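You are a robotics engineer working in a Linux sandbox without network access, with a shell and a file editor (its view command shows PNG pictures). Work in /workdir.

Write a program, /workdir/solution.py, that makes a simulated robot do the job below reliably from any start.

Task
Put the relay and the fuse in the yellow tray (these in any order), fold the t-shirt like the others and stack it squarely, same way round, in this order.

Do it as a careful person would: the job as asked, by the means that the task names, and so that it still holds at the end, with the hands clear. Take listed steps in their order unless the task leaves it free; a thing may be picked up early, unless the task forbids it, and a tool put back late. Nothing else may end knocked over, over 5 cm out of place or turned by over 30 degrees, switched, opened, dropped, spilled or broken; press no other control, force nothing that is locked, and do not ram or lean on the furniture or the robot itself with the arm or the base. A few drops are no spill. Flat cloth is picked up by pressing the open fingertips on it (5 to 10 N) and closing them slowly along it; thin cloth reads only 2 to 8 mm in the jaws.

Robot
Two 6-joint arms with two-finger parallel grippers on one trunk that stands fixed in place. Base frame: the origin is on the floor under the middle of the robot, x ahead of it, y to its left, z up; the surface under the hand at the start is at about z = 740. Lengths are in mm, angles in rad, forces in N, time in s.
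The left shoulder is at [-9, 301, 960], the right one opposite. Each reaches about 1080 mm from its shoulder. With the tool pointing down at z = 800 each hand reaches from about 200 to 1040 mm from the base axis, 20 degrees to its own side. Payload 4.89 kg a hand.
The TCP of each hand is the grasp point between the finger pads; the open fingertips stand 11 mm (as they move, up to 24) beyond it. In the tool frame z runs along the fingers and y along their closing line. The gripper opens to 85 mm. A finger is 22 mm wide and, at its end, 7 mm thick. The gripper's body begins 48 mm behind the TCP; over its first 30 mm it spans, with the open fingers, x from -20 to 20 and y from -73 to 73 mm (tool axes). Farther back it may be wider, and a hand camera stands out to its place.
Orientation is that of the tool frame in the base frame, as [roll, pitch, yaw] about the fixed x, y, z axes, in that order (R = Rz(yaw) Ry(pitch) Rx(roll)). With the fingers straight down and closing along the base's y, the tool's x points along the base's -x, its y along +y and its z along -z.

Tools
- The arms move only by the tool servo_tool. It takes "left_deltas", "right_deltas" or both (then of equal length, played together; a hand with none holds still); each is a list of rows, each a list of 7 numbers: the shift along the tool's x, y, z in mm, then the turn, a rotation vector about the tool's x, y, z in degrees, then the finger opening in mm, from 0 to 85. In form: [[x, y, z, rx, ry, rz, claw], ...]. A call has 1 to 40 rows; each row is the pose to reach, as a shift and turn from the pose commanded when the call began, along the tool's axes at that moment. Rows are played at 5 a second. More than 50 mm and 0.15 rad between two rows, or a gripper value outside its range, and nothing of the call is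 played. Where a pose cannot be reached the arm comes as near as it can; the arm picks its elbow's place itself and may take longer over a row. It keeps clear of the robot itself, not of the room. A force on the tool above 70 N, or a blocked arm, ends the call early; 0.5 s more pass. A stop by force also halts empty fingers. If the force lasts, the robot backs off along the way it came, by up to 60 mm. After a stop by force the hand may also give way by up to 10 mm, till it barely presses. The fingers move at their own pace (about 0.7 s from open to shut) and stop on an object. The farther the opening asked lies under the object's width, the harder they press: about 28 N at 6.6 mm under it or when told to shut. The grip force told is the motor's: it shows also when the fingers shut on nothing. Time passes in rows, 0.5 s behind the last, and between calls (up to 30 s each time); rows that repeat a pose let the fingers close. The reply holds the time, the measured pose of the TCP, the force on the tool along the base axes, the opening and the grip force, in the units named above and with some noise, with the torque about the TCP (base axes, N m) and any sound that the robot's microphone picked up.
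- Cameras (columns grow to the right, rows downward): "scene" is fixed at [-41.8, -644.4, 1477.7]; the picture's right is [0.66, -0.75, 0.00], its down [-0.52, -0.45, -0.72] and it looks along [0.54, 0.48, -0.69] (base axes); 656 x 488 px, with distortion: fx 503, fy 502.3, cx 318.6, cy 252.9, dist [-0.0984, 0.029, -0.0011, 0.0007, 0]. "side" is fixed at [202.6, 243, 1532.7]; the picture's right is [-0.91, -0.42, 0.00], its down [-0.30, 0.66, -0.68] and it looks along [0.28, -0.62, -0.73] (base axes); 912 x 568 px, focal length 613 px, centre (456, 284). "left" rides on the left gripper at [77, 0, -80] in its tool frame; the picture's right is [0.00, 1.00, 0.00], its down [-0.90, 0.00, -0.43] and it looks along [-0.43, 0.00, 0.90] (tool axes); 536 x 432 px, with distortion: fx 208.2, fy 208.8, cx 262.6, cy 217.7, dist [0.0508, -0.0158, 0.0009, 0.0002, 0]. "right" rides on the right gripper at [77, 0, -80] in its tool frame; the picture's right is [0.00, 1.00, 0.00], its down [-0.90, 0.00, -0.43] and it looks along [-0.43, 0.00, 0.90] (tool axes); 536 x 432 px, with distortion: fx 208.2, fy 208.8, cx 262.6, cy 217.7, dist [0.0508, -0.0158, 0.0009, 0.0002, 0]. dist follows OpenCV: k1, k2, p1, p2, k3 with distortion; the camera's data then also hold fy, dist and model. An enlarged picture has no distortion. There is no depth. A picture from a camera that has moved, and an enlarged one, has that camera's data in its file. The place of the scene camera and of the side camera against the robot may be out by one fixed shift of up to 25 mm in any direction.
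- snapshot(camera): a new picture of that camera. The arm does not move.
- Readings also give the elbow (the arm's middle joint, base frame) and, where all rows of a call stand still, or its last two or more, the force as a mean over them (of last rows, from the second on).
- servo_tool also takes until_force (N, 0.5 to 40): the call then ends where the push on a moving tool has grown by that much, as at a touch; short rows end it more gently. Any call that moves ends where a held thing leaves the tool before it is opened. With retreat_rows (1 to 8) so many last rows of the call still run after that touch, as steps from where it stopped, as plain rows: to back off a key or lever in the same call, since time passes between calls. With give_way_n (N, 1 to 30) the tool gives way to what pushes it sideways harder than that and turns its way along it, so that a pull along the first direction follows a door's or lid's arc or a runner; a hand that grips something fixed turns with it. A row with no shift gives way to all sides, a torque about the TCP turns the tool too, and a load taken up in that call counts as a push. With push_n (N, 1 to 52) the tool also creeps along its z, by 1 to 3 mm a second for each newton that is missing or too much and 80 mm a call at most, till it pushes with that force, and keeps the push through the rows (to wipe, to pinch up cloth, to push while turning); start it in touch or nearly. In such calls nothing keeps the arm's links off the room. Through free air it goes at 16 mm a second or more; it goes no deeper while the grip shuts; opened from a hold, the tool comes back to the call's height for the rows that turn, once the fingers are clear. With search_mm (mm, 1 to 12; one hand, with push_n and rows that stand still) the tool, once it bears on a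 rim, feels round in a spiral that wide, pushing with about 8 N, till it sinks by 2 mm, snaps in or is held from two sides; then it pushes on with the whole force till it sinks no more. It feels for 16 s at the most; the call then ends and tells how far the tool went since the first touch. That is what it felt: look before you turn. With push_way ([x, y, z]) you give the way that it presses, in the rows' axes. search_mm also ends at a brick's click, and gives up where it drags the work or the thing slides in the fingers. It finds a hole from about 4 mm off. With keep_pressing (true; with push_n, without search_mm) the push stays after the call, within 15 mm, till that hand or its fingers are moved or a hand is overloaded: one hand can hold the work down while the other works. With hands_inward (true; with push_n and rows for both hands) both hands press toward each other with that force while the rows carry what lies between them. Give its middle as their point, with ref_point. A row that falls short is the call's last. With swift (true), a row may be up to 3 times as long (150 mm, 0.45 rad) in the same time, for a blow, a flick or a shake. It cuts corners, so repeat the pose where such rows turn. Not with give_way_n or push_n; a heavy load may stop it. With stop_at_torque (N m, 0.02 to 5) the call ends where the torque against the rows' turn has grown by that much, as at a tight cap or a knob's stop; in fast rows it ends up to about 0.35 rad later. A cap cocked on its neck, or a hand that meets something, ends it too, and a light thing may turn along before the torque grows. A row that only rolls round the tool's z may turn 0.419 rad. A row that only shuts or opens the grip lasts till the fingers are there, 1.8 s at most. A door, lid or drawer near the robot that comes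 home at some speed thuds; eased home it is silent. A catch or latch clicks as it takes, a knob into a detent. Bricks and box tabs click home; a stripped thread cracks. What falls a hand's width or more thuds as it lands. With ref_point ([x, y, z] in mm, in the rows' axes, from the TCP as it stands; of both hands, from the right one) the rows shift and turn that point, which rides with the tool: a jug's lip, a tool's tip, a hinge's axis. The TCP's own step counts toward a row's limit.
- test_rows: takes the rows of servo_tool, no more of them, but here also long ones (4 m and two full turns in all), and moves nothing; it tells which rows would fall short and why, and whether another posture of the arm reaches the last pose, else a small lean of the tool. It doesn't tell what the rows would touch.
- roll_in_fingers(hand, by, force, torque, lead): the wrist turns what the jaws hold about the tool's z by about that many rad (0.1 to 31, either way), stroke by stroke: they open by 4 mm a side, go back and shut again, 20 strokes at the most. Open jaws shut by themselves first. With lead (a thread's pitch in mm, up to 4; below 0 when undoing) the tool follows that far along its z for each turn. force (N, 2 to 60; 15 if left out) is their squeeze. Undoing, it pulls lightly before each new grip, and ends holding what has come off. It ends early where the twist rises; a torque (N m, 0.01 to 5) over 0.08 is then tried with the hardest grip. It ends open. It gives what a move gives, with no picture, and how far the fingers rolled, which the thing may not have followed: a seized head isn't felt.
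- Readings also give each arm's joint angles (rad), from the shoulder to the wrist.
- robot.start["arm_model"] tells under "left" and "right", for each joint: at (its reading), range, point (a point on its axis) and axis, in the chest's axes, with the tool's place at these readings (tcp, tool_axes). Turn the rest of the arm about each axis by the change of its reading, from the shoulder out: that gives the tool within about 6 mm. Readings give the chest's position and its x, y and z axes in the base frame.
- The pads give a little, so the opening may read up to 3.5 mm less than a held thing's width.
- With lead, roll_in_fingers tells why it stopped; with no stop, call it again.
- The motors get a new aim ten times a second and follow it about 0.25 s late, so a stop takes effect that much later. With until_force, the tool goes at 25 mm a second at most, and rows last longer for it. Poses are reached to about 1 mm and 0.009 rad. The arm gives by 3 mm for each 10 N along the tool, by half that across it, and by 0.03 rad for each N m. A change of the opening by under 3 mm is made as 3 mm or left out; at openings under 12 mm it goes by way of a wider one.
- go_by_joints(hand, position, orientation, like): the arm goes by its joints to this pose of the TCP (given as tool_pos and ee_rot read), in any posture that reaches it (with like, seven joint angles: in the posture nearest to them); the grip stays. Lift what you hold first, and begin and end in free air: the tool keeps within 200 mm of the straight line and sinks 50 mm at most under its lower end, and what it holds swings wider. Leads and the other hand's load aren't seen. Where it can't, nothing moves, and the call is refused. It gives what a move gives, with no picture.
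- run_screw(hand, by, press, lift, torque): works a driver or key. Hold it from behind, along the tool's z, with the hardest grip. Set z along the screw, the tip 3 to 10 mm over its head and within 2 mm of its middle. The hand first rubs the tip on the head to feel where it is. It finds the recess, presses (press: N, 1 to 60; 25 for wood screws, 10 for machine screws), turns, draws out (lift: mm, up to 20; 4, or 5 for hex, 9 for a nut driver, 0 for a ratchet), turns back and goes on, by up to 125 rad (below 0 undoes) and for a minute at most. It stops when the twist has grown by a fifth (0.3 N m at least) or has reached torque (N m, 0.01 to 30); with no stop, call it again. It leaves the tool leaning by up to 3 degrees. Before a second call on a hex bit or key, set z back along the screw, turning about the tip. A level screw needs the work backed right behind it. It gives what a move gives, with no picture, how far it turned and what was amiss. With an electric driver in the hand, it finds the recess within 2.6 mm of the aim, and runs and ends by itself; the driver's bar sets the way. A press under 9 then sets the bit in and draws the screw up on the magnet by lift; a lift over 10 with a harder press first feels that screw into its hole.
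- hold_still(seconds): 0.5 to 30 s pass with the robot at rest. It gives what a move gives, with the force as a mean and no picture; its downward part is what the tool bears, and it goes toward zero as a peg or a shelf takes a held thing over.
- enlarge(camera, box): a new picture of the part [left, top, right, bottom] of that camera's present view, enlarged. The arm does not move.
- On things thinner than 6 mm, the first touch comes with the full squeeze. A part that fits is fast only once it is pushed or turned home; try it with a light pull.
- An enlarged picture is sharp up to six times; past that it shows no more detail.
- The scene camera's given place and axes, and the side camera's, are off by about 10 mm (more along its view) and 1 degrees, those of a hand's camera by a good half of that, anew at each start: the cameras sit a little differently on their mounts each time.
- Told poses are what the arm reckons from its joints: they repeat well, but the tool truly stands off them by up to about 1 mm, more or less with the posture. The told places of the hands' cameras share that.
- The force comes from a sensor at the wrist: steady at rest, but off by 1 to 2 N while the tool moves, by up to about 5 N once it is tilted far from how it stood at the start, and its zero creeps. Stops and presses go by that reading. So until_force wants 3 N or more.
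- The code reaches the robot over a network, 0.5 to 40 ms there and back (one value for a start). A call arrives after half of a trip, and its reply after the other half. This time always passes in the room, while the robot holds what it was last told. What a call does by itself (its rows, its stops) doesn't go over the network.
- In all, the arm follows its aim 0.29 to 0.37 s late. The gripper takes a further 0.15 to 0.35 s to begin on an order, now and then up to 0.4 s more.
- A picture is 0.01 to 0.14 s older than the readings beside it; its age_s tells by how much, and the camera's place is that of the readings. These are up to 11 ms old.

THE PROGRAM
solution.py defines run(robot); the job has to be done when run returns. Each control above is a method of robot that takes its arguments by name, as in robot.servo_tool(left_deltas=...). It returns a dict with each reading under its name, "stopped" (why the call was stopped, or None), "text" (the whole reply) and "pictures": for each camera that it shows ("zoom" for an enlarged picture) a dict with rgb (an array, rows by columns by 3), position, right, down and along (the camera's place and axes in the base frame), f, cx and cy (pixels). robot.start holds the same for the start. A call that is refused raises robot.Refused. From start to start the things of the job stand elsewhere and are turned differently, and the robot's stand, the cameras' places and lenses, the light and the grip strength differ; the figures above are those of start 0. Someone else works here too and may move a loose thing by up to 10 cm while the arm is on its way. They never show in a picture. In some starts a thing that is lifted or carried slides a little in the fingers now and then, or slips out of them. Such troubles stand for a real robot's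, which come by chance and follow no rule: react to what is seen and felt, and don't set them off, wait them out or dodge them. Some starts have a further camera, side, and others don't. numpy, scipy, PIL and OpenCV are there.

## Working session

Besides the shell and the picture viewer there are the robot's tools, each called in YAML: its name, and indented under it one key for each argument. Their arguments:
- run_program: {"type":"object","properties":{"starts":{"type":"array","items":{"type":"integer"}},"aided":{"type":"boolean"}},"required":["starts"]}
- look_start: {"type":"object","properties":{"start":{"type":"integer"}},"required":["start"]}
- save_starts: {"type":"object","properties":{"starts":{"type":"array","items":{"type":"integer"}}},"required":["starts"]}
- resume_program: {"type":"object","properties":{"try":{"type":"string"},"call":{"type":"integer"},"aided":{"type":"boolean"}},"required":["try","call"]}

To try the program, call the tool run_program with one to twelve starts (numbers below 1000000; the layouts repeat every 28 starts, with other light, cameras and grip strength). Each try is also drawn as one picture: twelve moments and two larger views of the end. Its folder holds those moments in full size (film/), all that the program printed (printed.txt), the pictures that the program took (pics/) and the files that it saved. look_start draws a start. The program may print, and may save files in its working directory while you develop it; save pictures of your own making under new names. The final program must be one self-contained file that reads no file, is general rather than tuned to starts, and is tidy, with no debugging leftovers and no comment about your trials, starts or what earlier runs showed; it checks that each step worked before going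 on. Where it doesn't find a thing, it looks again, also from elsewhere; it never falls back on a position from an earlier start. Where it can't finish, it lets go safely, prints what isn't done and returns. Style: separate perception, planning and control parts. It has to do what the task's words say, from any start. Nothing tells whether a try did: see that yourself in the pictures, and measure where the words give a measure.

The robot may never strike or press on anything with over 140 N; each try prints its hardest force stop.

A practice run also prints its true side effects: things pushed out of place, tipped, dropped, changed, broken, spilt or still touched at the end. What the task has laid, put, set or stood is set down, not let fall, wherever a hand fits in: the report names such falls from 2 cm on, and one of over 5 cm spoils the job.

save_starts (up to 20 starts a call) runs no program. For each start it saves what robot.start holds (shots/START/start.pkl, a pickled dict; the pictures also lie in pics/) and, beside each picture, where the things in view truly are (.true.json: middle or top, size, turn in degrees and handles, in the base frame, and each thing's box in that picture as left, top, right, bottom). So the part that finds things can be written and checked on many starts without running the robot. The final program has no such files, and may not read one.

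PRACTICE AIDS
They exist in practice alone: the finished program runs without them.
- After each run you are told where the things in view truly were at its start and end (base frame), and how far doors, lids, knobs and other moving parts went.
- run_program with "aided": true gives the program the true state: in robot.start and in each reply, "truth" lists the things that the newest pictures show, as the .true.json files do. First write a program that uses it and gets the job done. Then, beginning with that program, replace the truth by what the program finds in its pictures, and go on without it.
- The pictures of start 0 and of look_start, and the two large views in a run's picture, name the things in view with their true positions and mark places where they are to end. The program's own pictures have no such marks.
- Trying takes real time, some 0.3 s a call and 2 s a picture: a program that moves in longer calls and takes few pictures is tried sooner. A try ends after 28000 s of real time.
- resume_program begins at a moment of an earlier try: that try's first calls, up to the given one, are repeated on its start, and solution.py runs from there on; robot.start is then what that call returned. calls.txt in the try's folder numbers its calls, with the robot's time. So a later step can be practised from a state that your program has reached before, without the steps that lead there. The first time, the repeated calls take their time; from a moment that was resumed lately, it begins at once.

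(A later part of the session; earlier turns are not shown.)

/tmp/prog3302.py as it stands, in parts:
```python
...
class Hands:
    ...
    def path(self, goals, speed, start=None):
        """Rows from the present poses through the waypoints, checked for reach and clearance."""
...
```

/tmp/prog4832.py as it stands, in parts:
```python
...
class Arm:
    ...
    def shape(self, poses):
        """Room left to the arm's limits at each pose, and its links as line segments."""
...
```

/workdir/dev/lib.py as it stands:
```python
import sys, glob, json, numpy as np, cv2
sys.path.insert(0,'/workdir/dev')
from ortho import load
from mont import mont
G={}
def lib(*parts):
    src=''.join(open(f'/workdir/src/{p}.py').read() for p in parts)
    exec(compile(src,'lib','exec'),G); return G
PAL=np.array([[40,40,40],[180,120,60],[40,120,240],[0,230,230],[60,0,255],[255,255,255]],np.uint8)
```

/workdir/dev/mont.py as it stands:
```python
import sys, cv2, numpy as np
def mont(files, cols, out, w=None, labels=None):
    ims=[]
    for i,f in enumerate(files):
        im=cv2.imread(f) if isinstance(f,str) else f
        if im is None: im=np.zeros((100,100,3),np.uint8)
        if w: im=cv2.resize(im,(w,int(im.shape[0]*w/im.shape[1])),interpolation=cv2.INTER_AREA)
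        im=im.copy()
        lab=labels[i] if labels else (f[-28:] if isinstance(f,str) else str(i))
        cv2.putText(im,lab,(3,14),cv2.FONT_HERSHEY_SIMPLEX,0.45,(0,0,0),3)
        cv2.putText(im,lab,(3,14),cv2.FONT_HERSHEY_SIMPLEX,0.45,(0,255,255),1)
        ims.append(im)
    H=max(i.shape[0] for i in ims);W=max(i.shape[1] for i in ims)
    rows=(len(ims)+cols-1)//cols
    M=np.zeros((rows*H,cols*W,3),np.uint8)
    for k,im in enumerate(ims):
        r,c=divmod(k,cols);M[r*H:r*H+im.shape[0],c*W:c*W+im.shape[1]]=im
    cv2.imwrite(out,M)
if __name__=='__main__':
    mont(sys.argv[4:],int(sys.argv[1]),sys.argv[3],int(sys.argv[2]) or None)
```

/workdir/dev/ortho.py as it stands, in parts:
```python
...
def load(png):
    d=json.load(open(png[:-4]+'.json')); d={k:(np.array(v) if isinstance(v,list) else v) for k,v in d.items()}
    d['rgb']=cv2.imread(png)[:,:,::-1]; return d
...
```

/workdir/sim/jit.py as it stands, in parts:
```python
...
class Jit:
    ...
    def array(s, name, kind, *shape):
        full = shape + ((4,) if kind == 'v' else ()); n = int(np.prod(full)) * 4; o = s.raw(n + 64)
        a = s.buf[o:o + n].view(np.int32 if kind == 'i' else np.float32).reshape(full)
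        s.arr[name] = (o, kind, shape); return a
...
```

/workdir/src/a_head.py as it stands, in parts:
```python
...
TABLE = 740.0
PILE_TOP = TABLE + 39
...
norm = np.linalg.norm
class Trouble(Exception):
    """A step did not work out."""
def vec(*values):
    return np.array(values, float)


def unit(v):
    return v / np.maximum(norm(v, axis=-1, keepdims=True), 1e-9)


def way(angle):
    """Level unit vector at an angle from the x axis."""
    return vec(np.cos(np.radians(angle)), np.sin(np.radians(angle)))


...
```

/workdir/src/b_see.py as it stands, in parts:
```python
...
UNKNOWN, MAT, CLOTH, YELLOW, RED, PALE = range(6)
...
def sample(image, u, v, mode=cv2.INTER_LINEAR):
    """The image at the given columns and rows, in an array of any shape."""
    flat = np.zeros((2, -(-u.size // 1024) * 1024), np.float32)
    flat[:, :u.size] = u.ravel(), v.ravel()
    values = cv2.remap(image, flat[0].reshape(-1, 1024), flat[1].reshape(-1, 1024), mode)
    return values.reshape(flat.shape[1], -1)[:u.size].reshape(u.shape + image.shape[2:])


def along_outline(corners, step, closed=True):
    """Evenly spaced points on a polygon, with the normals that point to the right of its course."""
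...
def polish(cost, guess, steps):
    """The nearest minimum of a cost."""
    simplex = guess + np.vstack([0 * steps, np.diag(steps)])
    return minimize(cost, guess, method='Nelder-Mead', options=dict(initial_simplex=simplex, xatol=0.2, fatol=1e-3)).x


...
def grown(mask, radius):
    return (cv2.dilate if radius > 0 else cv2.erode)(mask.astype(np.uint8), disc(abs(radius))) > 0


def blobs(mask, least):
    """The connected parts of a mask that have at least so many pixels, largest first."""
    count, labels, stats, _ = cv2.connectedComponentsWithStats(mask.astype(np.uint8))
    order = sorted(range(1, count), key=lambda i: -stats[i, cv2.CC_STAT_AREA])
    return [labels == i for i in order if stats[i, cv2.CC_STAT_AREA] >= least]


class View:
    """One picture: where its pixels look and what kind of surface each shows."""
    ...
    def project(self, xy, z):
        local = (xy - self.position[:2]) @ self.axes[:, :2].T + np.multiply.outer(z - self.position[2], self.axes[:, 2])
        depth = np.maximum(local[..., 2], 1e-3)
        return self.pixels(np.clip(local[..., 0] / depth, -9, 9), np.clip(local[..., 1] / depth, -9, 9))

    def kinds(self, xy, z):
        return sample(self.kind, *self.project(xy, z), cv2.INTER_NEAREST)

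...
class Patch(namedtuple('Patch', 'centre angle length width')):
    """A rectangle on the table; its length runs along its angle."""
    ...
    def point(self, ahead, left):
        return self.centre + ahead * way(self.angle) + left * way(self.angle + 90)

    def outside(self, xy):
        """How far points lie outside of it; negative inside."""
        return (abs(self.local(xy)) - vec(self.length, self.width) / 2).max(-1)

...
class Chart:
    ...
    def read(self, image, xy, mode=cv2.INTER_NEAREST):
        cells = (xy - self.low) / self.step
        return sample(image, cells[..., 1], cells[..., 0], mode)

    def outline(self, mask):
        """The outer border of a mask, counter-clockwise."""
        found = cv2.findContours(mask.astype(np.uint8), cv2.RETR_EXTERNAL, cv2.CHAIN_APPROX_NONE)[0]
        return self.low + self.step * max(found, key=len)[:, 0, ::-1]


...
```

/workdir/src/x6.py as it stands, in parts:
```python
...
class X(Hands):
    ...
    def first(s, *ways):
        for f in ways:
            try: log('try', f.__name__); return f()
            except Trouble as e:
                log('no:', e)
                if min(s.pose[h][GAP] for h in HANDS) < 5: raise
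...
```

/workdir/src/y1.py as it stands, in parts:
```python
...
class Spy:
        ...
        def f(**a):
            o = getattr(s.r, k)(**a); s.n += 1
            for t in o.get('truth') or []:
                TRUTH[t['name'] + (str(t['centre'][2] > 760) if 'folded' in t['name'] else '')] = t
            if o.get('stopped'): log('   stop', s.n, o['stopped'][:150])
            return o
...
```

View /workdir/view/a.jpg

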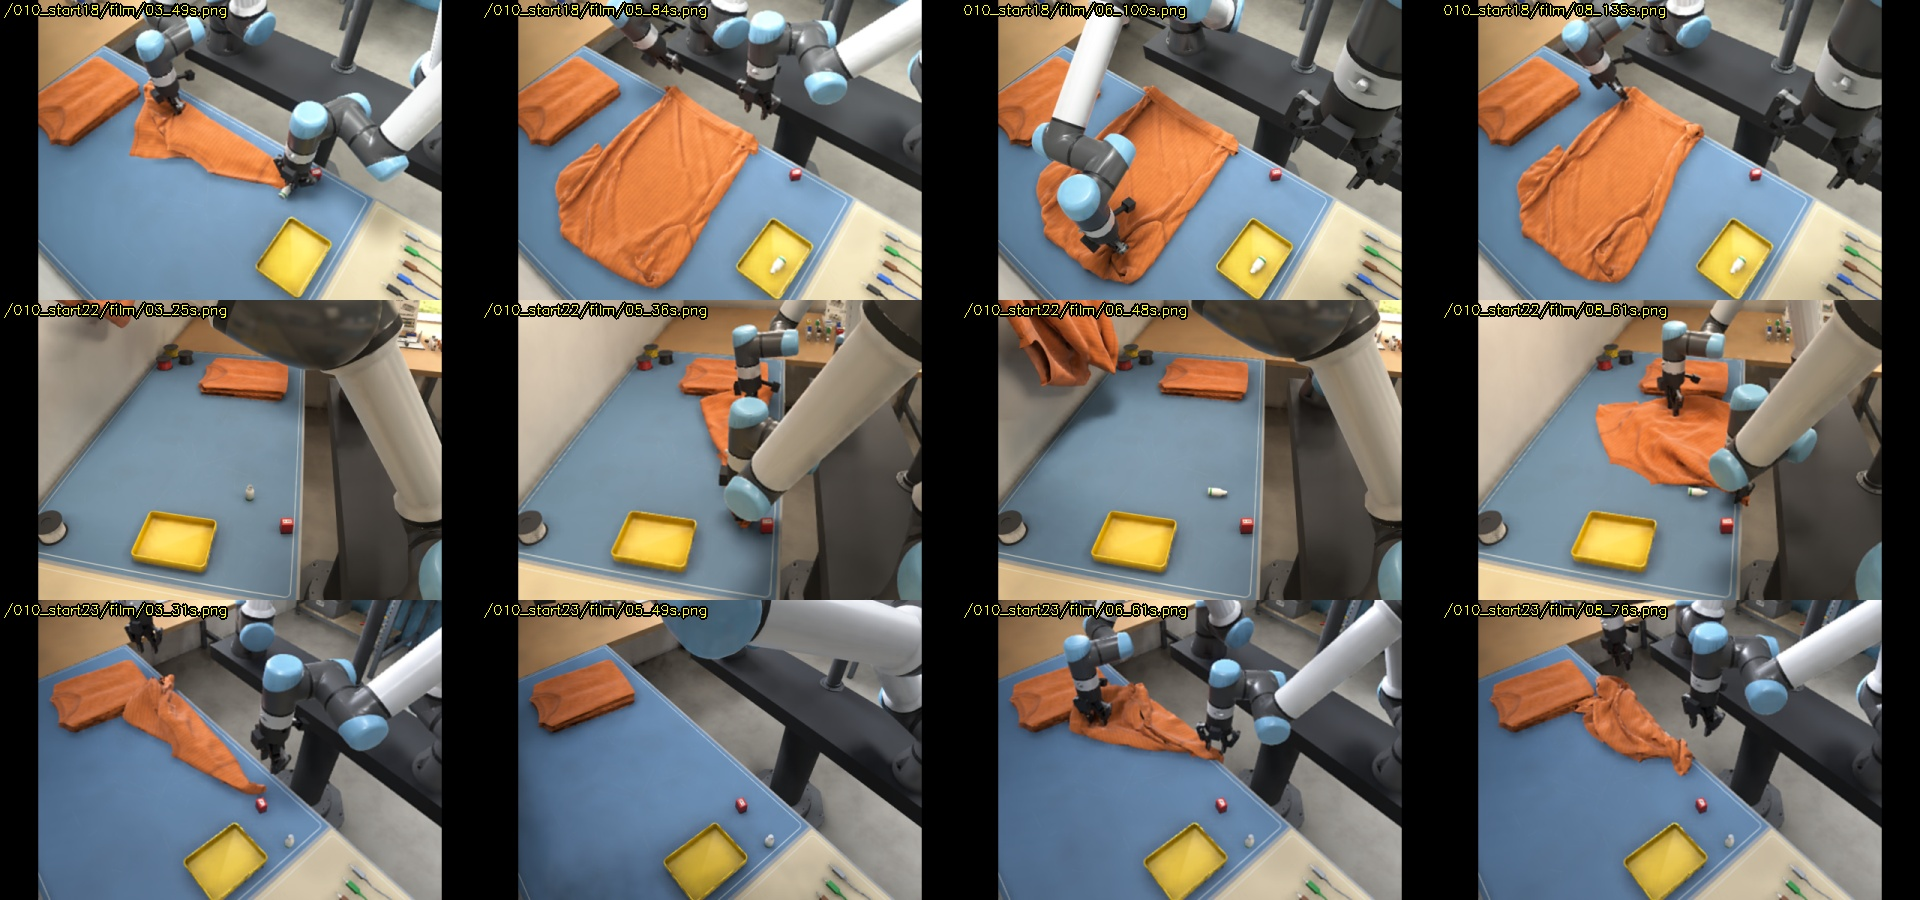

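```bash
cd /workdir; cat > src/b2_cloth.py <<'E'


# ======================================================================================
# Perception: the loose shirt
# ======================================================================================
# A place on the flat shirt is (distance down from the top of the collar, distance from the middle).
LENGTH, HALF_WIDTH = 660.0, 238.0
SLEEVE = np.array([(285.0, 250), (297, 286), (171, 371), (60, 215)])


def neckline(depth, half=85.0, count=9):
    b = np.linspace(half, -half, count)
    return np.c_[depth * (1 - (b / half) ** 2) ** 0.65, b]


COLLAR = np.vstack([SLEEVE[-1:], neckline(22), SLEEVE[-1:] * (1, -1)])


class Sheet(Chart):
    """Where the loose shirt lies on the mat, seen from above. What the pile hides is unknown."""

    def __init__(self, views, mat, pile, level=TABLE + 5):
        half = vec(mat.length, mat.width) / 2 + 30
        super().__init__(mat.centre - half, mat.centre + half, 3.0)
        cloth, bare = np.zeros((2,) + self.xy.shape[:2], bool)
        for view in views:
            kind, clear = view.kinds(self.xy, level), mat.outside(self.xy) < 8
            for z in (TABLE, TABLE + 20, PILE_TOP) if pile else ():
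                share = (z - level) / (view.position[2] - level)
                clear &= pile.outside(self.xy + share * (view.position[:2] - self.xy)) > 26
            cloth |= clear & (kind == CLOTH)
            bare |= clear & np.isin(kind, (MAT, YELLOW))
        parts = blobs(grown(grown(cloth & ~bare, -2), 2), 300)
        if not parts:
            raise Trouble('the shirt is not to be seen')
        self.mask = ndimage.binary_fill_holes(parts[0])
        self.points = self.xy[self.mask]
        self.area = len(self.points) * self.step ** 2
        self.field = cv2.GaussianBlur(self.mask.astype('f4') - (bare & ~self.mask), (0, 0), 1.7)

    def tip(self, reach, depth=42.0):
        """A spot just inside the cloth where a measure (one value for each point) is greatest, and the way in."""
        end = self.points[np.argmax(reach)]
        inward = unit(self.points[norm(self.points - end, axis=1) < depth].mean(0) - end)
        return end + depth / 2 * inward, inward

    def agreement(self, chain, frames):
        """How well a piece of outline follows the cloth's edge, for each frame (x, y, angle); 1 is best."""
        points, normals = (a @ (1, 1j) for a in along_outline(chain, 12.0, closed=False))
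        origins, turns = (frames[:, :2] @ (1, 1j))[:, None], np.exp(1j * np.radians(frames[:, 2:]))
        inner, outer = (origins + turns * (points + s * normals) for s in (-8, 8))
        inner, outer = (self.read(self.field, np.stack([z.real, z.imag], -1), cv2.INTER_LINEAR) for z in (inner, outer))
        return (inner - outer).mean(1) / 2


def find_collar(sheet):
    """Frames in which the shoulders and a sleeve fit the cloth's edge, as (fit, frame), best first."""
    def fit(frames):
        sleeves = [sheet.agreement(chain, frames) for chain in (SLEEVE, SLEEVE[::-1] * (1, -1))]
        return 0.45 * sheet.agreement(COLLAR, frames) + 0.25 * sheet.agreement(COLLAR[1:-1], frames) \
            + 0.3 * np.max(sleeves, 0)

    angles = np.arange(0.0, 360, 6)
    tries = np.vstack([np.c_[sheet.outline(sheet.mask)[::3] - 22 * way(a), np.full(len(sheet.outline(sheet.mask)[::3]), a)]
                       for a in angles])
    tries, found = tries[np.argsort(-fit(tries))], []
    while len(found) < 3 and len(tries):
        best = polish(lambda p: -fit(p[None])[0], tries[0], vec(8, 8, 3))
        found.append((fit(best[None])[0], Patch(best[:2], best[2], 0, 0)))
        tries = tries[norm(tries[:, :2] - tries[0, :2], axis=1) > 70]
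    return sorted(found, key=lambda f: -f[0])
E
cat > dev/t_collar.py <<'E'
import sys,time; sys.path.insert(0,'/workdir/dev')
from lib import *
G=lib('a_head','b_see','b2_cloth'); globals().update(G)
def show(sheet,views,marks=(),scale=1.5):
    im=sample(views[0].rgb,*views[0].project(sheet.xy,TABLE+5))
    if len(views)>1:
        i2=sample(views[1].rgb,*views[1].project(sheet.xy,TABLE+5)); k0=views[0].kinds(sheet.xy,TABLE+5); k1=views[1].kinds(sheet.xy,TABLE+5)
        use=((sheet.xy[...,1]<(views[0].position[1]+views[1].position[1])/2)&(k1!=0))|(k0==0); im[use]=i2[use]
    im=np.clip(im,0,255).astype('u1')[::-1,::-1,::-1].copy(); im=cv2.resize(im,None,fx=scale,fy=scale); H,W=sheet.mask.shape
    px=lambda p: np.round((np.c_[W-1-(p[:,1]-sheet.low[1])/sheet.step,H-1-(p[:,0]-sheet.low[0])/sheet.step]+.5)*scale-.5).astype('i4')
    cv2.polylines(im,[px(sheet.outline(sheet.mask))],True,(0,0,0),1)
    for pts,col in marks: cv2.polylines(im,[px(np.array(pts))],False,col,1,cv2.LINE_AA)
    return im
if __name__=='__main__':
    ims=[]
    for a,b in (('041_left','042_right'),('057_left','058_right')):
        views=[View(load(f'/workdir/runs/010_start24/pics/{n}.png')) for n in (a,b)]
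        mat=Patch(vec(550,-285),0,700,1200); pile=Patch(vec(435,-715),0,372,286); t=time.time()
        sh=Sheet(views,mat,pile); t1=time.time(); F=find_collar(sh); print([(round(s,2),f.centre.round(),round(f.angle)) for s,f in F],sh.area,t1-t,time.time()-t1)
        full=np.vstack([SLEEVE,neckline(22),SLEEVE[::-1]*(1,-1)])
        ims.append(show(sh,views,[([f.point(*p) for p in full],c) for (s,f),c in zip(F[:2],((255,255,255),(0,255,0)))],2))
    mont(ims,2,'/workdir/view/a.jpg')
E
python3 dev/t_collar.py
```

```text
[(np.float32(0.65), array([637., -48.]), 215), (np.float32(0.51), array([503.,  60.]), 239), (np.float32(0.46), array([ 720., -205.]), 200)] 186183.0 0.04620623588562012 0.17188262939453125
[(np.float32(0.4), array([257., -41.]), 5), (np.float32(0.39), array([ 661., -463.]), 102), (np.float32(0.39), array([ 256., -326.]), 354)] 246051.0 0.04167056083679199 0.156141996383667
```

View /workdir/view/a.jpg

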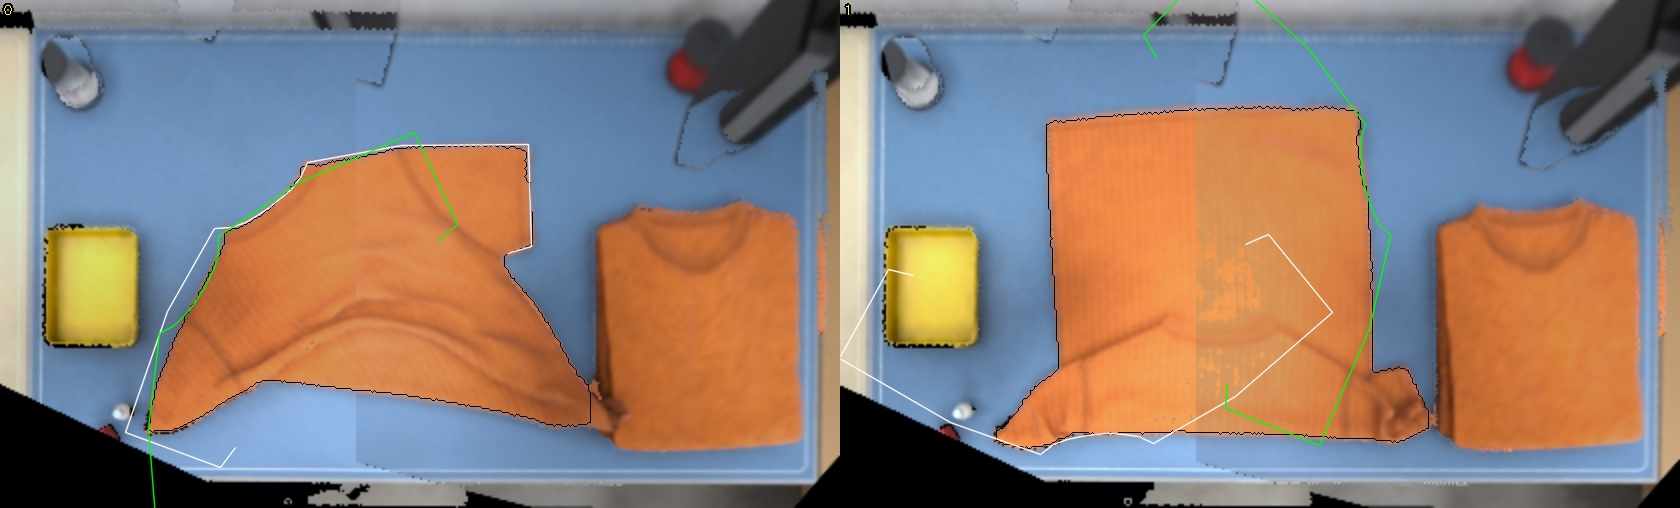

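```bash
cd /workdir; ls; ls src dev sim; wc -l src/*.py; cat src/a_head.py src/b_see.py
```

```text
dev
pics
runs
shots
sim
solution.py
src
start0
view
dev:
col.py
e1.py
e2.py
e3.py
e4.py
fing.py
lib.py
lib0.py
lib1.py
mock0.py
mont.py
ortho.py
ov.py
t_collar.py
t_parts.py
t_see.py

sim:
cloth.py
heap0.npy
heap1.npy
heap2.npy
heap3.npy
heap4.npy
jit.py
lab.py
layouts.json
mkheap.py
mkheap2.py
mklay.py
run.py
t0.py
t1.py
tf.py
tr.py
tx.py
world.py

src:
a_head.py
b2_cloth.py
b_see.py
c_kin.py
d_plan.py
e_ctl.py
f_job.py
x5.py
x6.py
y1.py
   55 src/a_head.py
   71 src/b2_cloth.py
  235 src/b_see.py
  156 src/c_kin.py
   42 src/d_plan.py
  111 src/e_ctl.py
  194 src/f_job.py
  179 src/x5.py
  201 src/x6.py
   34 src/y1.py
 1278 total
"""Puts the relay and the fuse in the tray, then folds the T-shirt and stacks it on the pile."""
import itertools
from collections import namedtuple
from contextlib import suppress

import cv2
import numpy as np
from scipy import ndimage
from scipy.optimize import minimize
from scipy.spatial.transform import Rotation

# Lengths are in mm, angles in degrees, forces in N, all in the base frame.
TABLE = 740.0
PILE_TOP = TABLE + 39
PACKET = (372.0, 286.0)
HANDS = ('left', 'right')
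SIDE = {'left': 1, 'right': -1}
OTHER = {'left': 'right', 'right': 'left'}
UP = np.array([0.0, 0.0, 1.0])
norm = np.linalg.norm


class Trouble(Exception):
    """A step did not work out."""


def vec(*values):
    return np.array(values, float)


def unit(v):
    return v / np.maximum(norm(v, axis=-1, keepdims=True), 1e-9)


def way(angle):
    """Level unit vector at an angle from the x axis."""
    return vec(np.cos(np.radians(angle)), np.sin(np.radians(angle)))


def angle_of(v):
    return np.degrees(np.arctan2(v[..., 1], v[..., 0]))


def wrap(angle, period=360.0):
    return (angle + period / 2) % period - period / 2


def across(v):
    """A level vector turned a quarter turn to the left."""
    return vec(-v[1], v[0])


def at(xy, z):
    return vec(xy[0], xy[1], z)



# ======================================================================================
# Perception: pictures and things
# ======================================================================================
UNKNOWN, MAT, CLOTH, YELLOW, RED, PALE = range(6)
MAT_COLOUR = vec(110, 145, 185)
# Outline of an open fingertip in its hand's camera (across and down, per unit of depth), and its depth.
FINGER = np.array([[0.496, 0.251], [0.46, 0.203], [0.39, 0.203], [0.363, 0.316], [0.37, 0.357], [0.415, 0.459]])
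FINGER_DEPTH = 112.0


def sample(image, u, v, mode=cv2.INTER_LINEAR):
    """The image at the given columns and rows, in an array of any shape."""
    flat = np.zeros((2, -(-u.size // 1024) * 1024), np.float32)
    flat[:, :u.size] = u.ravel(), v.ravel()
    values = cv2.remap(image, flat[0].reshape(-1, 1024), flat[1].reshape(-1, 1024), mode)
    return values.reshape(flat.shape[1], -1)[:u.size].reshape(u.shape + image.shape[2:])


def along_outline(corners, step, closed=True):
    """Evenly spaced points on a polygon, with the normals that point to the right of its course."""
    points, normals = [], []
    for a, b in zip(corners, np.roll(corners, -1, 0) if closed else corners[1:]):
        count = max(1, int(round(norm(b - a) / step)))
        points.append(a + np.outer((np.arange(count) + 0.5) / count, b - a))
        normals.append(np.tile(-across(unit(b - a)), (count, 1)))
    return np.vstack(points), np.vstack(normals)


def polish(cost, guess, steps):
    """The nearest minimum of a cost."""
    simplex = guess + np.vstack([0 * steps, np.diag(steps)])
    return minimize(cost, guess, method='Nelder-Mead', options=dict(initial_simplex=simplex, xatol=0.2, fatol=1e-3)).x


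def disc(radius):
    return cv2.getStructuringElement(cv2.MORPH_ELLIPSE, (2 * int(radius) + 1,) * 2)


def grown(mask, radius):
    return (cv2.dilate if radius > 0 else cv2.erode)(mask.astype(np.uint8), disc(abs(radius))) > 0


def blobs(mask, least):
    """The connected parts of a mask that have at least so many pixels, largest first."""
    count, labels, stats, _ = cv2.connectedComponentsWithStats(mask.astype(np.uint8))
    order = sorted(range(1, count), key=lambda i: -stats[i, cv2.CC_STAT_AREA])
    return [labels == i for i in order if stats[i, cv2.CC_STAT_AREA] >= least]


class View:
    """One picture: where its pixels look and what kind of surface each shows."""

    def __init__(self, picture, mount=(0.0, 0.0, 0.0, 0.0)):
        self.axes = np.array([picture[k] for k in ('right', 'down', 'along')], float)
        self.position = vec(*picture['position']) + vec(*mount[:3]) @ self.axes
        self.axes = Rotation.from_rotvec([0, 0, -mount[3]]).as_matrix() @ self.axes
        self.lens = np.array([[picture['f'], 0, picture['cx']],
                              [0, picture.get('fy', picture['f']), picture['cy']], [0, 0, 1]])
        self.dist = vec(*picture.get('dist', np.zeros(5)))
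        rgb = cv2.GaussianBlur(np.asarray(picture['rgb'], np.float32), (0, 0), 0.6)
        blue = (rgb[..., 2] > 1.15 * rgb[..., 0]) & (rgb[..., 2] > 70)
        self.rgb = rgb * (MAT_COLOUR / np.median(rgb[blue], 0) if blue.mean() > 0.03 else np.ones(3)).astype('f4')
        hue, sat, self.value = cv2.split(cv2.cvtColor(self.rgb / 255, cv2.COLOR_RGB2HSV))
        hue, lit = (hue + 90) % 360 - 90, self.value > 0.2
        self.kind = np.select([(hue > 190) & (hue < 235) & (sat > 0.24) & (self.value > 0.3),
                               (hue > 9) & (hue < 29) & (sat > 0.42) & lit,
                               (hue > 40) & (hue < 70) & (sat > np.where(self.value > 0.95, 0.36, 0.5)) & lit,
                               (hue > -30) & (hue < 5) & (sat > 0.38) & lit,
                               (sat <= 0.24) & (self.value > 0.55)], [MAT, CLOTH, YELLOW, RED, PALE]).astype(np.uint8)

    def pixels(self, x, y):
        k1, k2, p1, p2, k3 = self.dist.tolist()
        r2 = np.minimum(x * x + y * y, 4.0)
        bulge = 1 + r2 * (k1 + r2 * (k2 + r2 * k3))
        return ((x * bulge + 2 * p1 * x * y + p2 * (r2 + 2 * x * x)) * self.lens[0, 0] + self.lens[0, 2],
                (y * bulge + 2 * p2 * x * y + p1 * (r2 + 2 * y * y)) * self.lens[1, 1] + self.lens[1, 2])

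    def project(self, xy, z):
        local = (xy - self.position[:2]) @ self.axes[:, :2].T + np.multiply.outer(z - self.position[2], self.axes[:, 2])
        depth = np.maximum(local[..., 2], 1e-3)
        return self.pixels(np.clip(local[..., 0] / depth, -9, 9), np.clip(local[..., 1] / depth, -9, 9))

    def kinds(self, xy, z):
        return sample(self.kind, *self.project(xy, z), cv2.INTER_NEAREST)

    def rays(self, mask):
        pixels = np.argwhere(mask)[:, None, ::-1].astype(np.float64)
        flat = cv2.undistortPoints(np.ascontiguousarray(pixels), self.lens, self.dist)[:, 0]
        return np.c_[flat, np.ones(len(flat))] @ self.axes

    def on_level(self, mask, z):
        """Where the marked pixels meet a level plane."""
        rays = self.rays(mask)
        return self.position[:2] + rays[:, :2] * (z - self.position[2]) / np.minimum(rays[:, 2:], -0.05)

    def mount_error(self):
        """Shift and roll of a hand's camera, from where its open fingertips show; None if unclear."""
        steps = np.arange(-0.11, 0.11, 0.002)
        shifts = np.stack(np.meshgrid(steps, steps), -1).reshape(-1, 1, 2)
        found = []
        for side in (-1, 1):
            points, normals = (a * (side, 1) for a in along_outline(FINGER, 0.012, closed=False))
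            dark, light = (sample(self.value, *self.pixels(*np.moveaxis(points + shifts + s * normals, -1, 0)))
                           for s in (0.008, -0.008))
            score = np.tanh((light - dark) / 0.2).mean(1) - 0.5 * dark.mean(1)
            if score.max() < 0.45:
                return None
            found.append(shifts[score > score.max() - 0.02].mean((0, 1)))
        middle, spread = (found[0] + found[1]) / 2, (found[1] - found[0]) / 0.8
        shift = FINGER_DEPTH * vec(-middle[0] - 0.28 * spread[1], 0.28 * spread[0] - middle[1], spread[0])
        return np.r_[shift, -spread[1]]


class Patch(namedtuple('Patch', 'centre angle length width')):
    """A rectangle on the table; its length runs along its angle."""

    def local(self, xy):
        return (xy - self.centre) @ np.array([way(self.angle), way(self.angle + 90)]).T

    def point(self, ahead, left):
        return self.centre + ahead * way(self.angle) + left * way(self.angle + 90)

    def outside(self, xy):
        """How far points lie outside of it; negative inside."""
        return (abs(self.local(xy)) - vec(self.length, self.width) / 2).max(-1)

    def nearest(self, xy, margin):
        """The nearest point that lies inside by a margin."""
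        half = vec(self.length, self.width) / 2 - margin
        return self.point(*np.clip(self.local(xy), -half, half))

    def corners(self):
        return np.array([self.point(a * self.length / 2, b * self.width / 2)
                         for a, b in ((1, -1), (1, 1), (-1, 1), (-1, -1))])

    @staticmethod
    def around(points):
        centre, (a, b), angle = cv2.minAreaRect(points.astype(np.float32))
        return Patch(vec(*centre), wrap(angle + 90 * (b > a), 180), max(a, b), min(a, b))


class Chart:
    """A level grid over a part of the table."""

    def __init__(self, low, high, step):
        self.low, self.step = vec(*low), step
        self.xy = np.stack(np.meshgrid(*(np.arange(a, b, step) for a, b in zip(low, high)), indexing='ij'), -1)

    def read(self, image, xy, mode=cv2.INTER_NEAREST):
        cells = (xy - self.low) / self.step
        return sample(image, cells[..., 1], cells[..., 0], mode)

    def outline(self, mask):
        """The outer border of a mask, counter-clockwise."""
        found = cv2.findContours(mask.astype(np.uint8), cv2.RETR_EXTERNAL, cv2.CHAIN_APPROX_NONE)[0]
        return self.low + self.step * max(found, key=len)[:, 0, ::-1]


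def find_mat(views):
    """The blue mat, whose edges run along the base's axes."""
    chart = Chart((0, -1700), (1600, 1100), 5.0)
    parts = blobs(grown(grown(np.any([v.kinds(chart.xy, TABLE) == MAT for v in views], 0), -2), 5), 6000)
    if not parts:
        return None
    rows, columns = (np.flatnonzero(n > 0.25 * n.max())[[0, -1]] for n in (parts[0].sum(1), parts[0].sum(0)))
    low, high = chart.xy[rows[0] + 3, columns[0] + 3], chart.xy[rows[1] - 3, columns[1] - 3]
    return Patch((low + high) / 2, 0.0, *(high - low))


def find_tray(views, mat):
    """The tray's rim, from the view that shows it best."""
    found = []
    for view in views:
        for part in blobs(view.kind == YELLOW, 300)[:3]:
            rim = Patch.around(view.on_level(part, TABLE + 27))
            cut = part[[0, -1]].any() or part[:, [0, -1]].any()
            if not cut and mat.outside(rim.centre) < 120 and 145 < rim.length < 215 and 110 < rim.width < 175:
                found.append((norm(view.position[:2] - rim.centre), rim))
    return min(found, key=lambda f: f[0])[1] if found else None


def find_parts(view, name, mat):
    """All that may be the relay or the fuse, as (flaw, outline), best first."""
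    kind, ground = view.kind, np.isin(view.kind, (MAT, YELLOW))
    redness = (view.rgb[..., 0] - view.rgb[..., 1]) / (view.rgb.sum(-1) + 30)
    enclosed = grown(grown(ground, 22), -23)
    seeds = [kind == RED, np.isin(kind, (RED, CLOTH))] if name == 'relay' else [grown(grown((kind == PALE) & enclosed, -1), 1)]
    seeds.append(grown(grown(~ground & enclosed, -2), 2))
    found = []
    for part in (p for mask in seeds for p in blobs(grown(grown(mask, 2), -2), 14)[:40]):
        if part.sum() > 9000 or part[[0, -1]].any() or part[:, [0, -1]].any():
            continue
        hull = cv2.convexHull(np.ascontiguousarray(np.argwhere(part)[:, ::-1]).astype(np.int32))
        part = cv2.fillConvexPoly(np.zeros(kind.shape, np.uint8), hull, 1) > 0
        points = view.on_level(part, TABLE + (19 if name == 'relay' else 23))
        box = Patch.around(points)._replace(centre=points.mean(0))
        if mat.outside(box.centre) > 60 or not (13 < box.width < 55 and box.length < 95):
            continue
        near = grown(part, 2 + 0.12 * np.sqrt(part.sum()))
        ring = near & ~grown(part, 1)
        grey = (kind == UNKNOWN) & (view.value < 0.38) & (abs(redness) < 0.03)
        red = (redness[part] > 0.08).mean()
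        flaw = 3 * grey[near].mean() + 0.5 * (1 - ground[ring].mean()) + (kind[ring] == CLOTH).mean()
        if name == 'relay':
            flaw += abs(box.width - 30) / 25 + 4 * max(0, 0.4 - red) + 0.5 * ((kind[part] == PALE).mean() < 0.02)
        else:
            flaw += abs(box.width - 23) / 20 + 4 * red + 2 * max(0, 0.5 - (kind[part] == PALE).mean())
            flaw += 6 * np.isin(kind[grown(part, 2)], (RED, CLOTH)).mean()
        if flaw < 0.75:
            found.append((flaw + norm(box.centre - view.position[:2]) / 2000, box))
    return sorted(found, key=lambda f: f[0])


def find_pile(views, mat):
    """The folded shirts: the rectangle that has cloth inside and mat around it."""
    chart = Chart(mat.centre - vec(mat.length, mat.width) / 2 - 60, mat.centre + vec(mat.length, mat.width) / 2 + 60, 3.0)
    kinds = [v.kinds(chart.xy, PILE_TOP) for v in views]
    bare = np.any([k == MAT for k in kinds], 0)
    cloth = np.any([k == CLOTH for k in kinds], 0) & ~bare & (mat.outside(chart.xy) < 20)
    depth = ndimage.distance_transform_edt(cloth) * chart.step
    if depth.max() < 0.4 * PACKET[1]:
        return None
    field = cv2.GaussianBlur(cloth.astype('f4') - bare, (0, 0), 2.0)

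    def misfit(p):
        points, normals = along_outline(Patch(p[:2], p[2], *PACKET).corners(), 12.0)
        return (chart.read(field, points + 7 * normals, cv2.INTER_LINEAR)
                - chart.read(field, points - 7 * normals, cv2.INTER_LINEAR)).mean()

    seeds = chart.xy[depth > 0.85 * depth.max()]
    tries = [np.r_[xy, a] for xy in seeds[::len(seeds) // 25 + 1] for a in range(-90, 90, 10)]
    best = min((polish(misfit, p, vec(10, 10, 3)) for p in sorted(tries, key=misfit)[:4]), key=misfit)
    return Patch(best[:2], best[2], *PACKET) if misfit(best) < -0.8 else None
```

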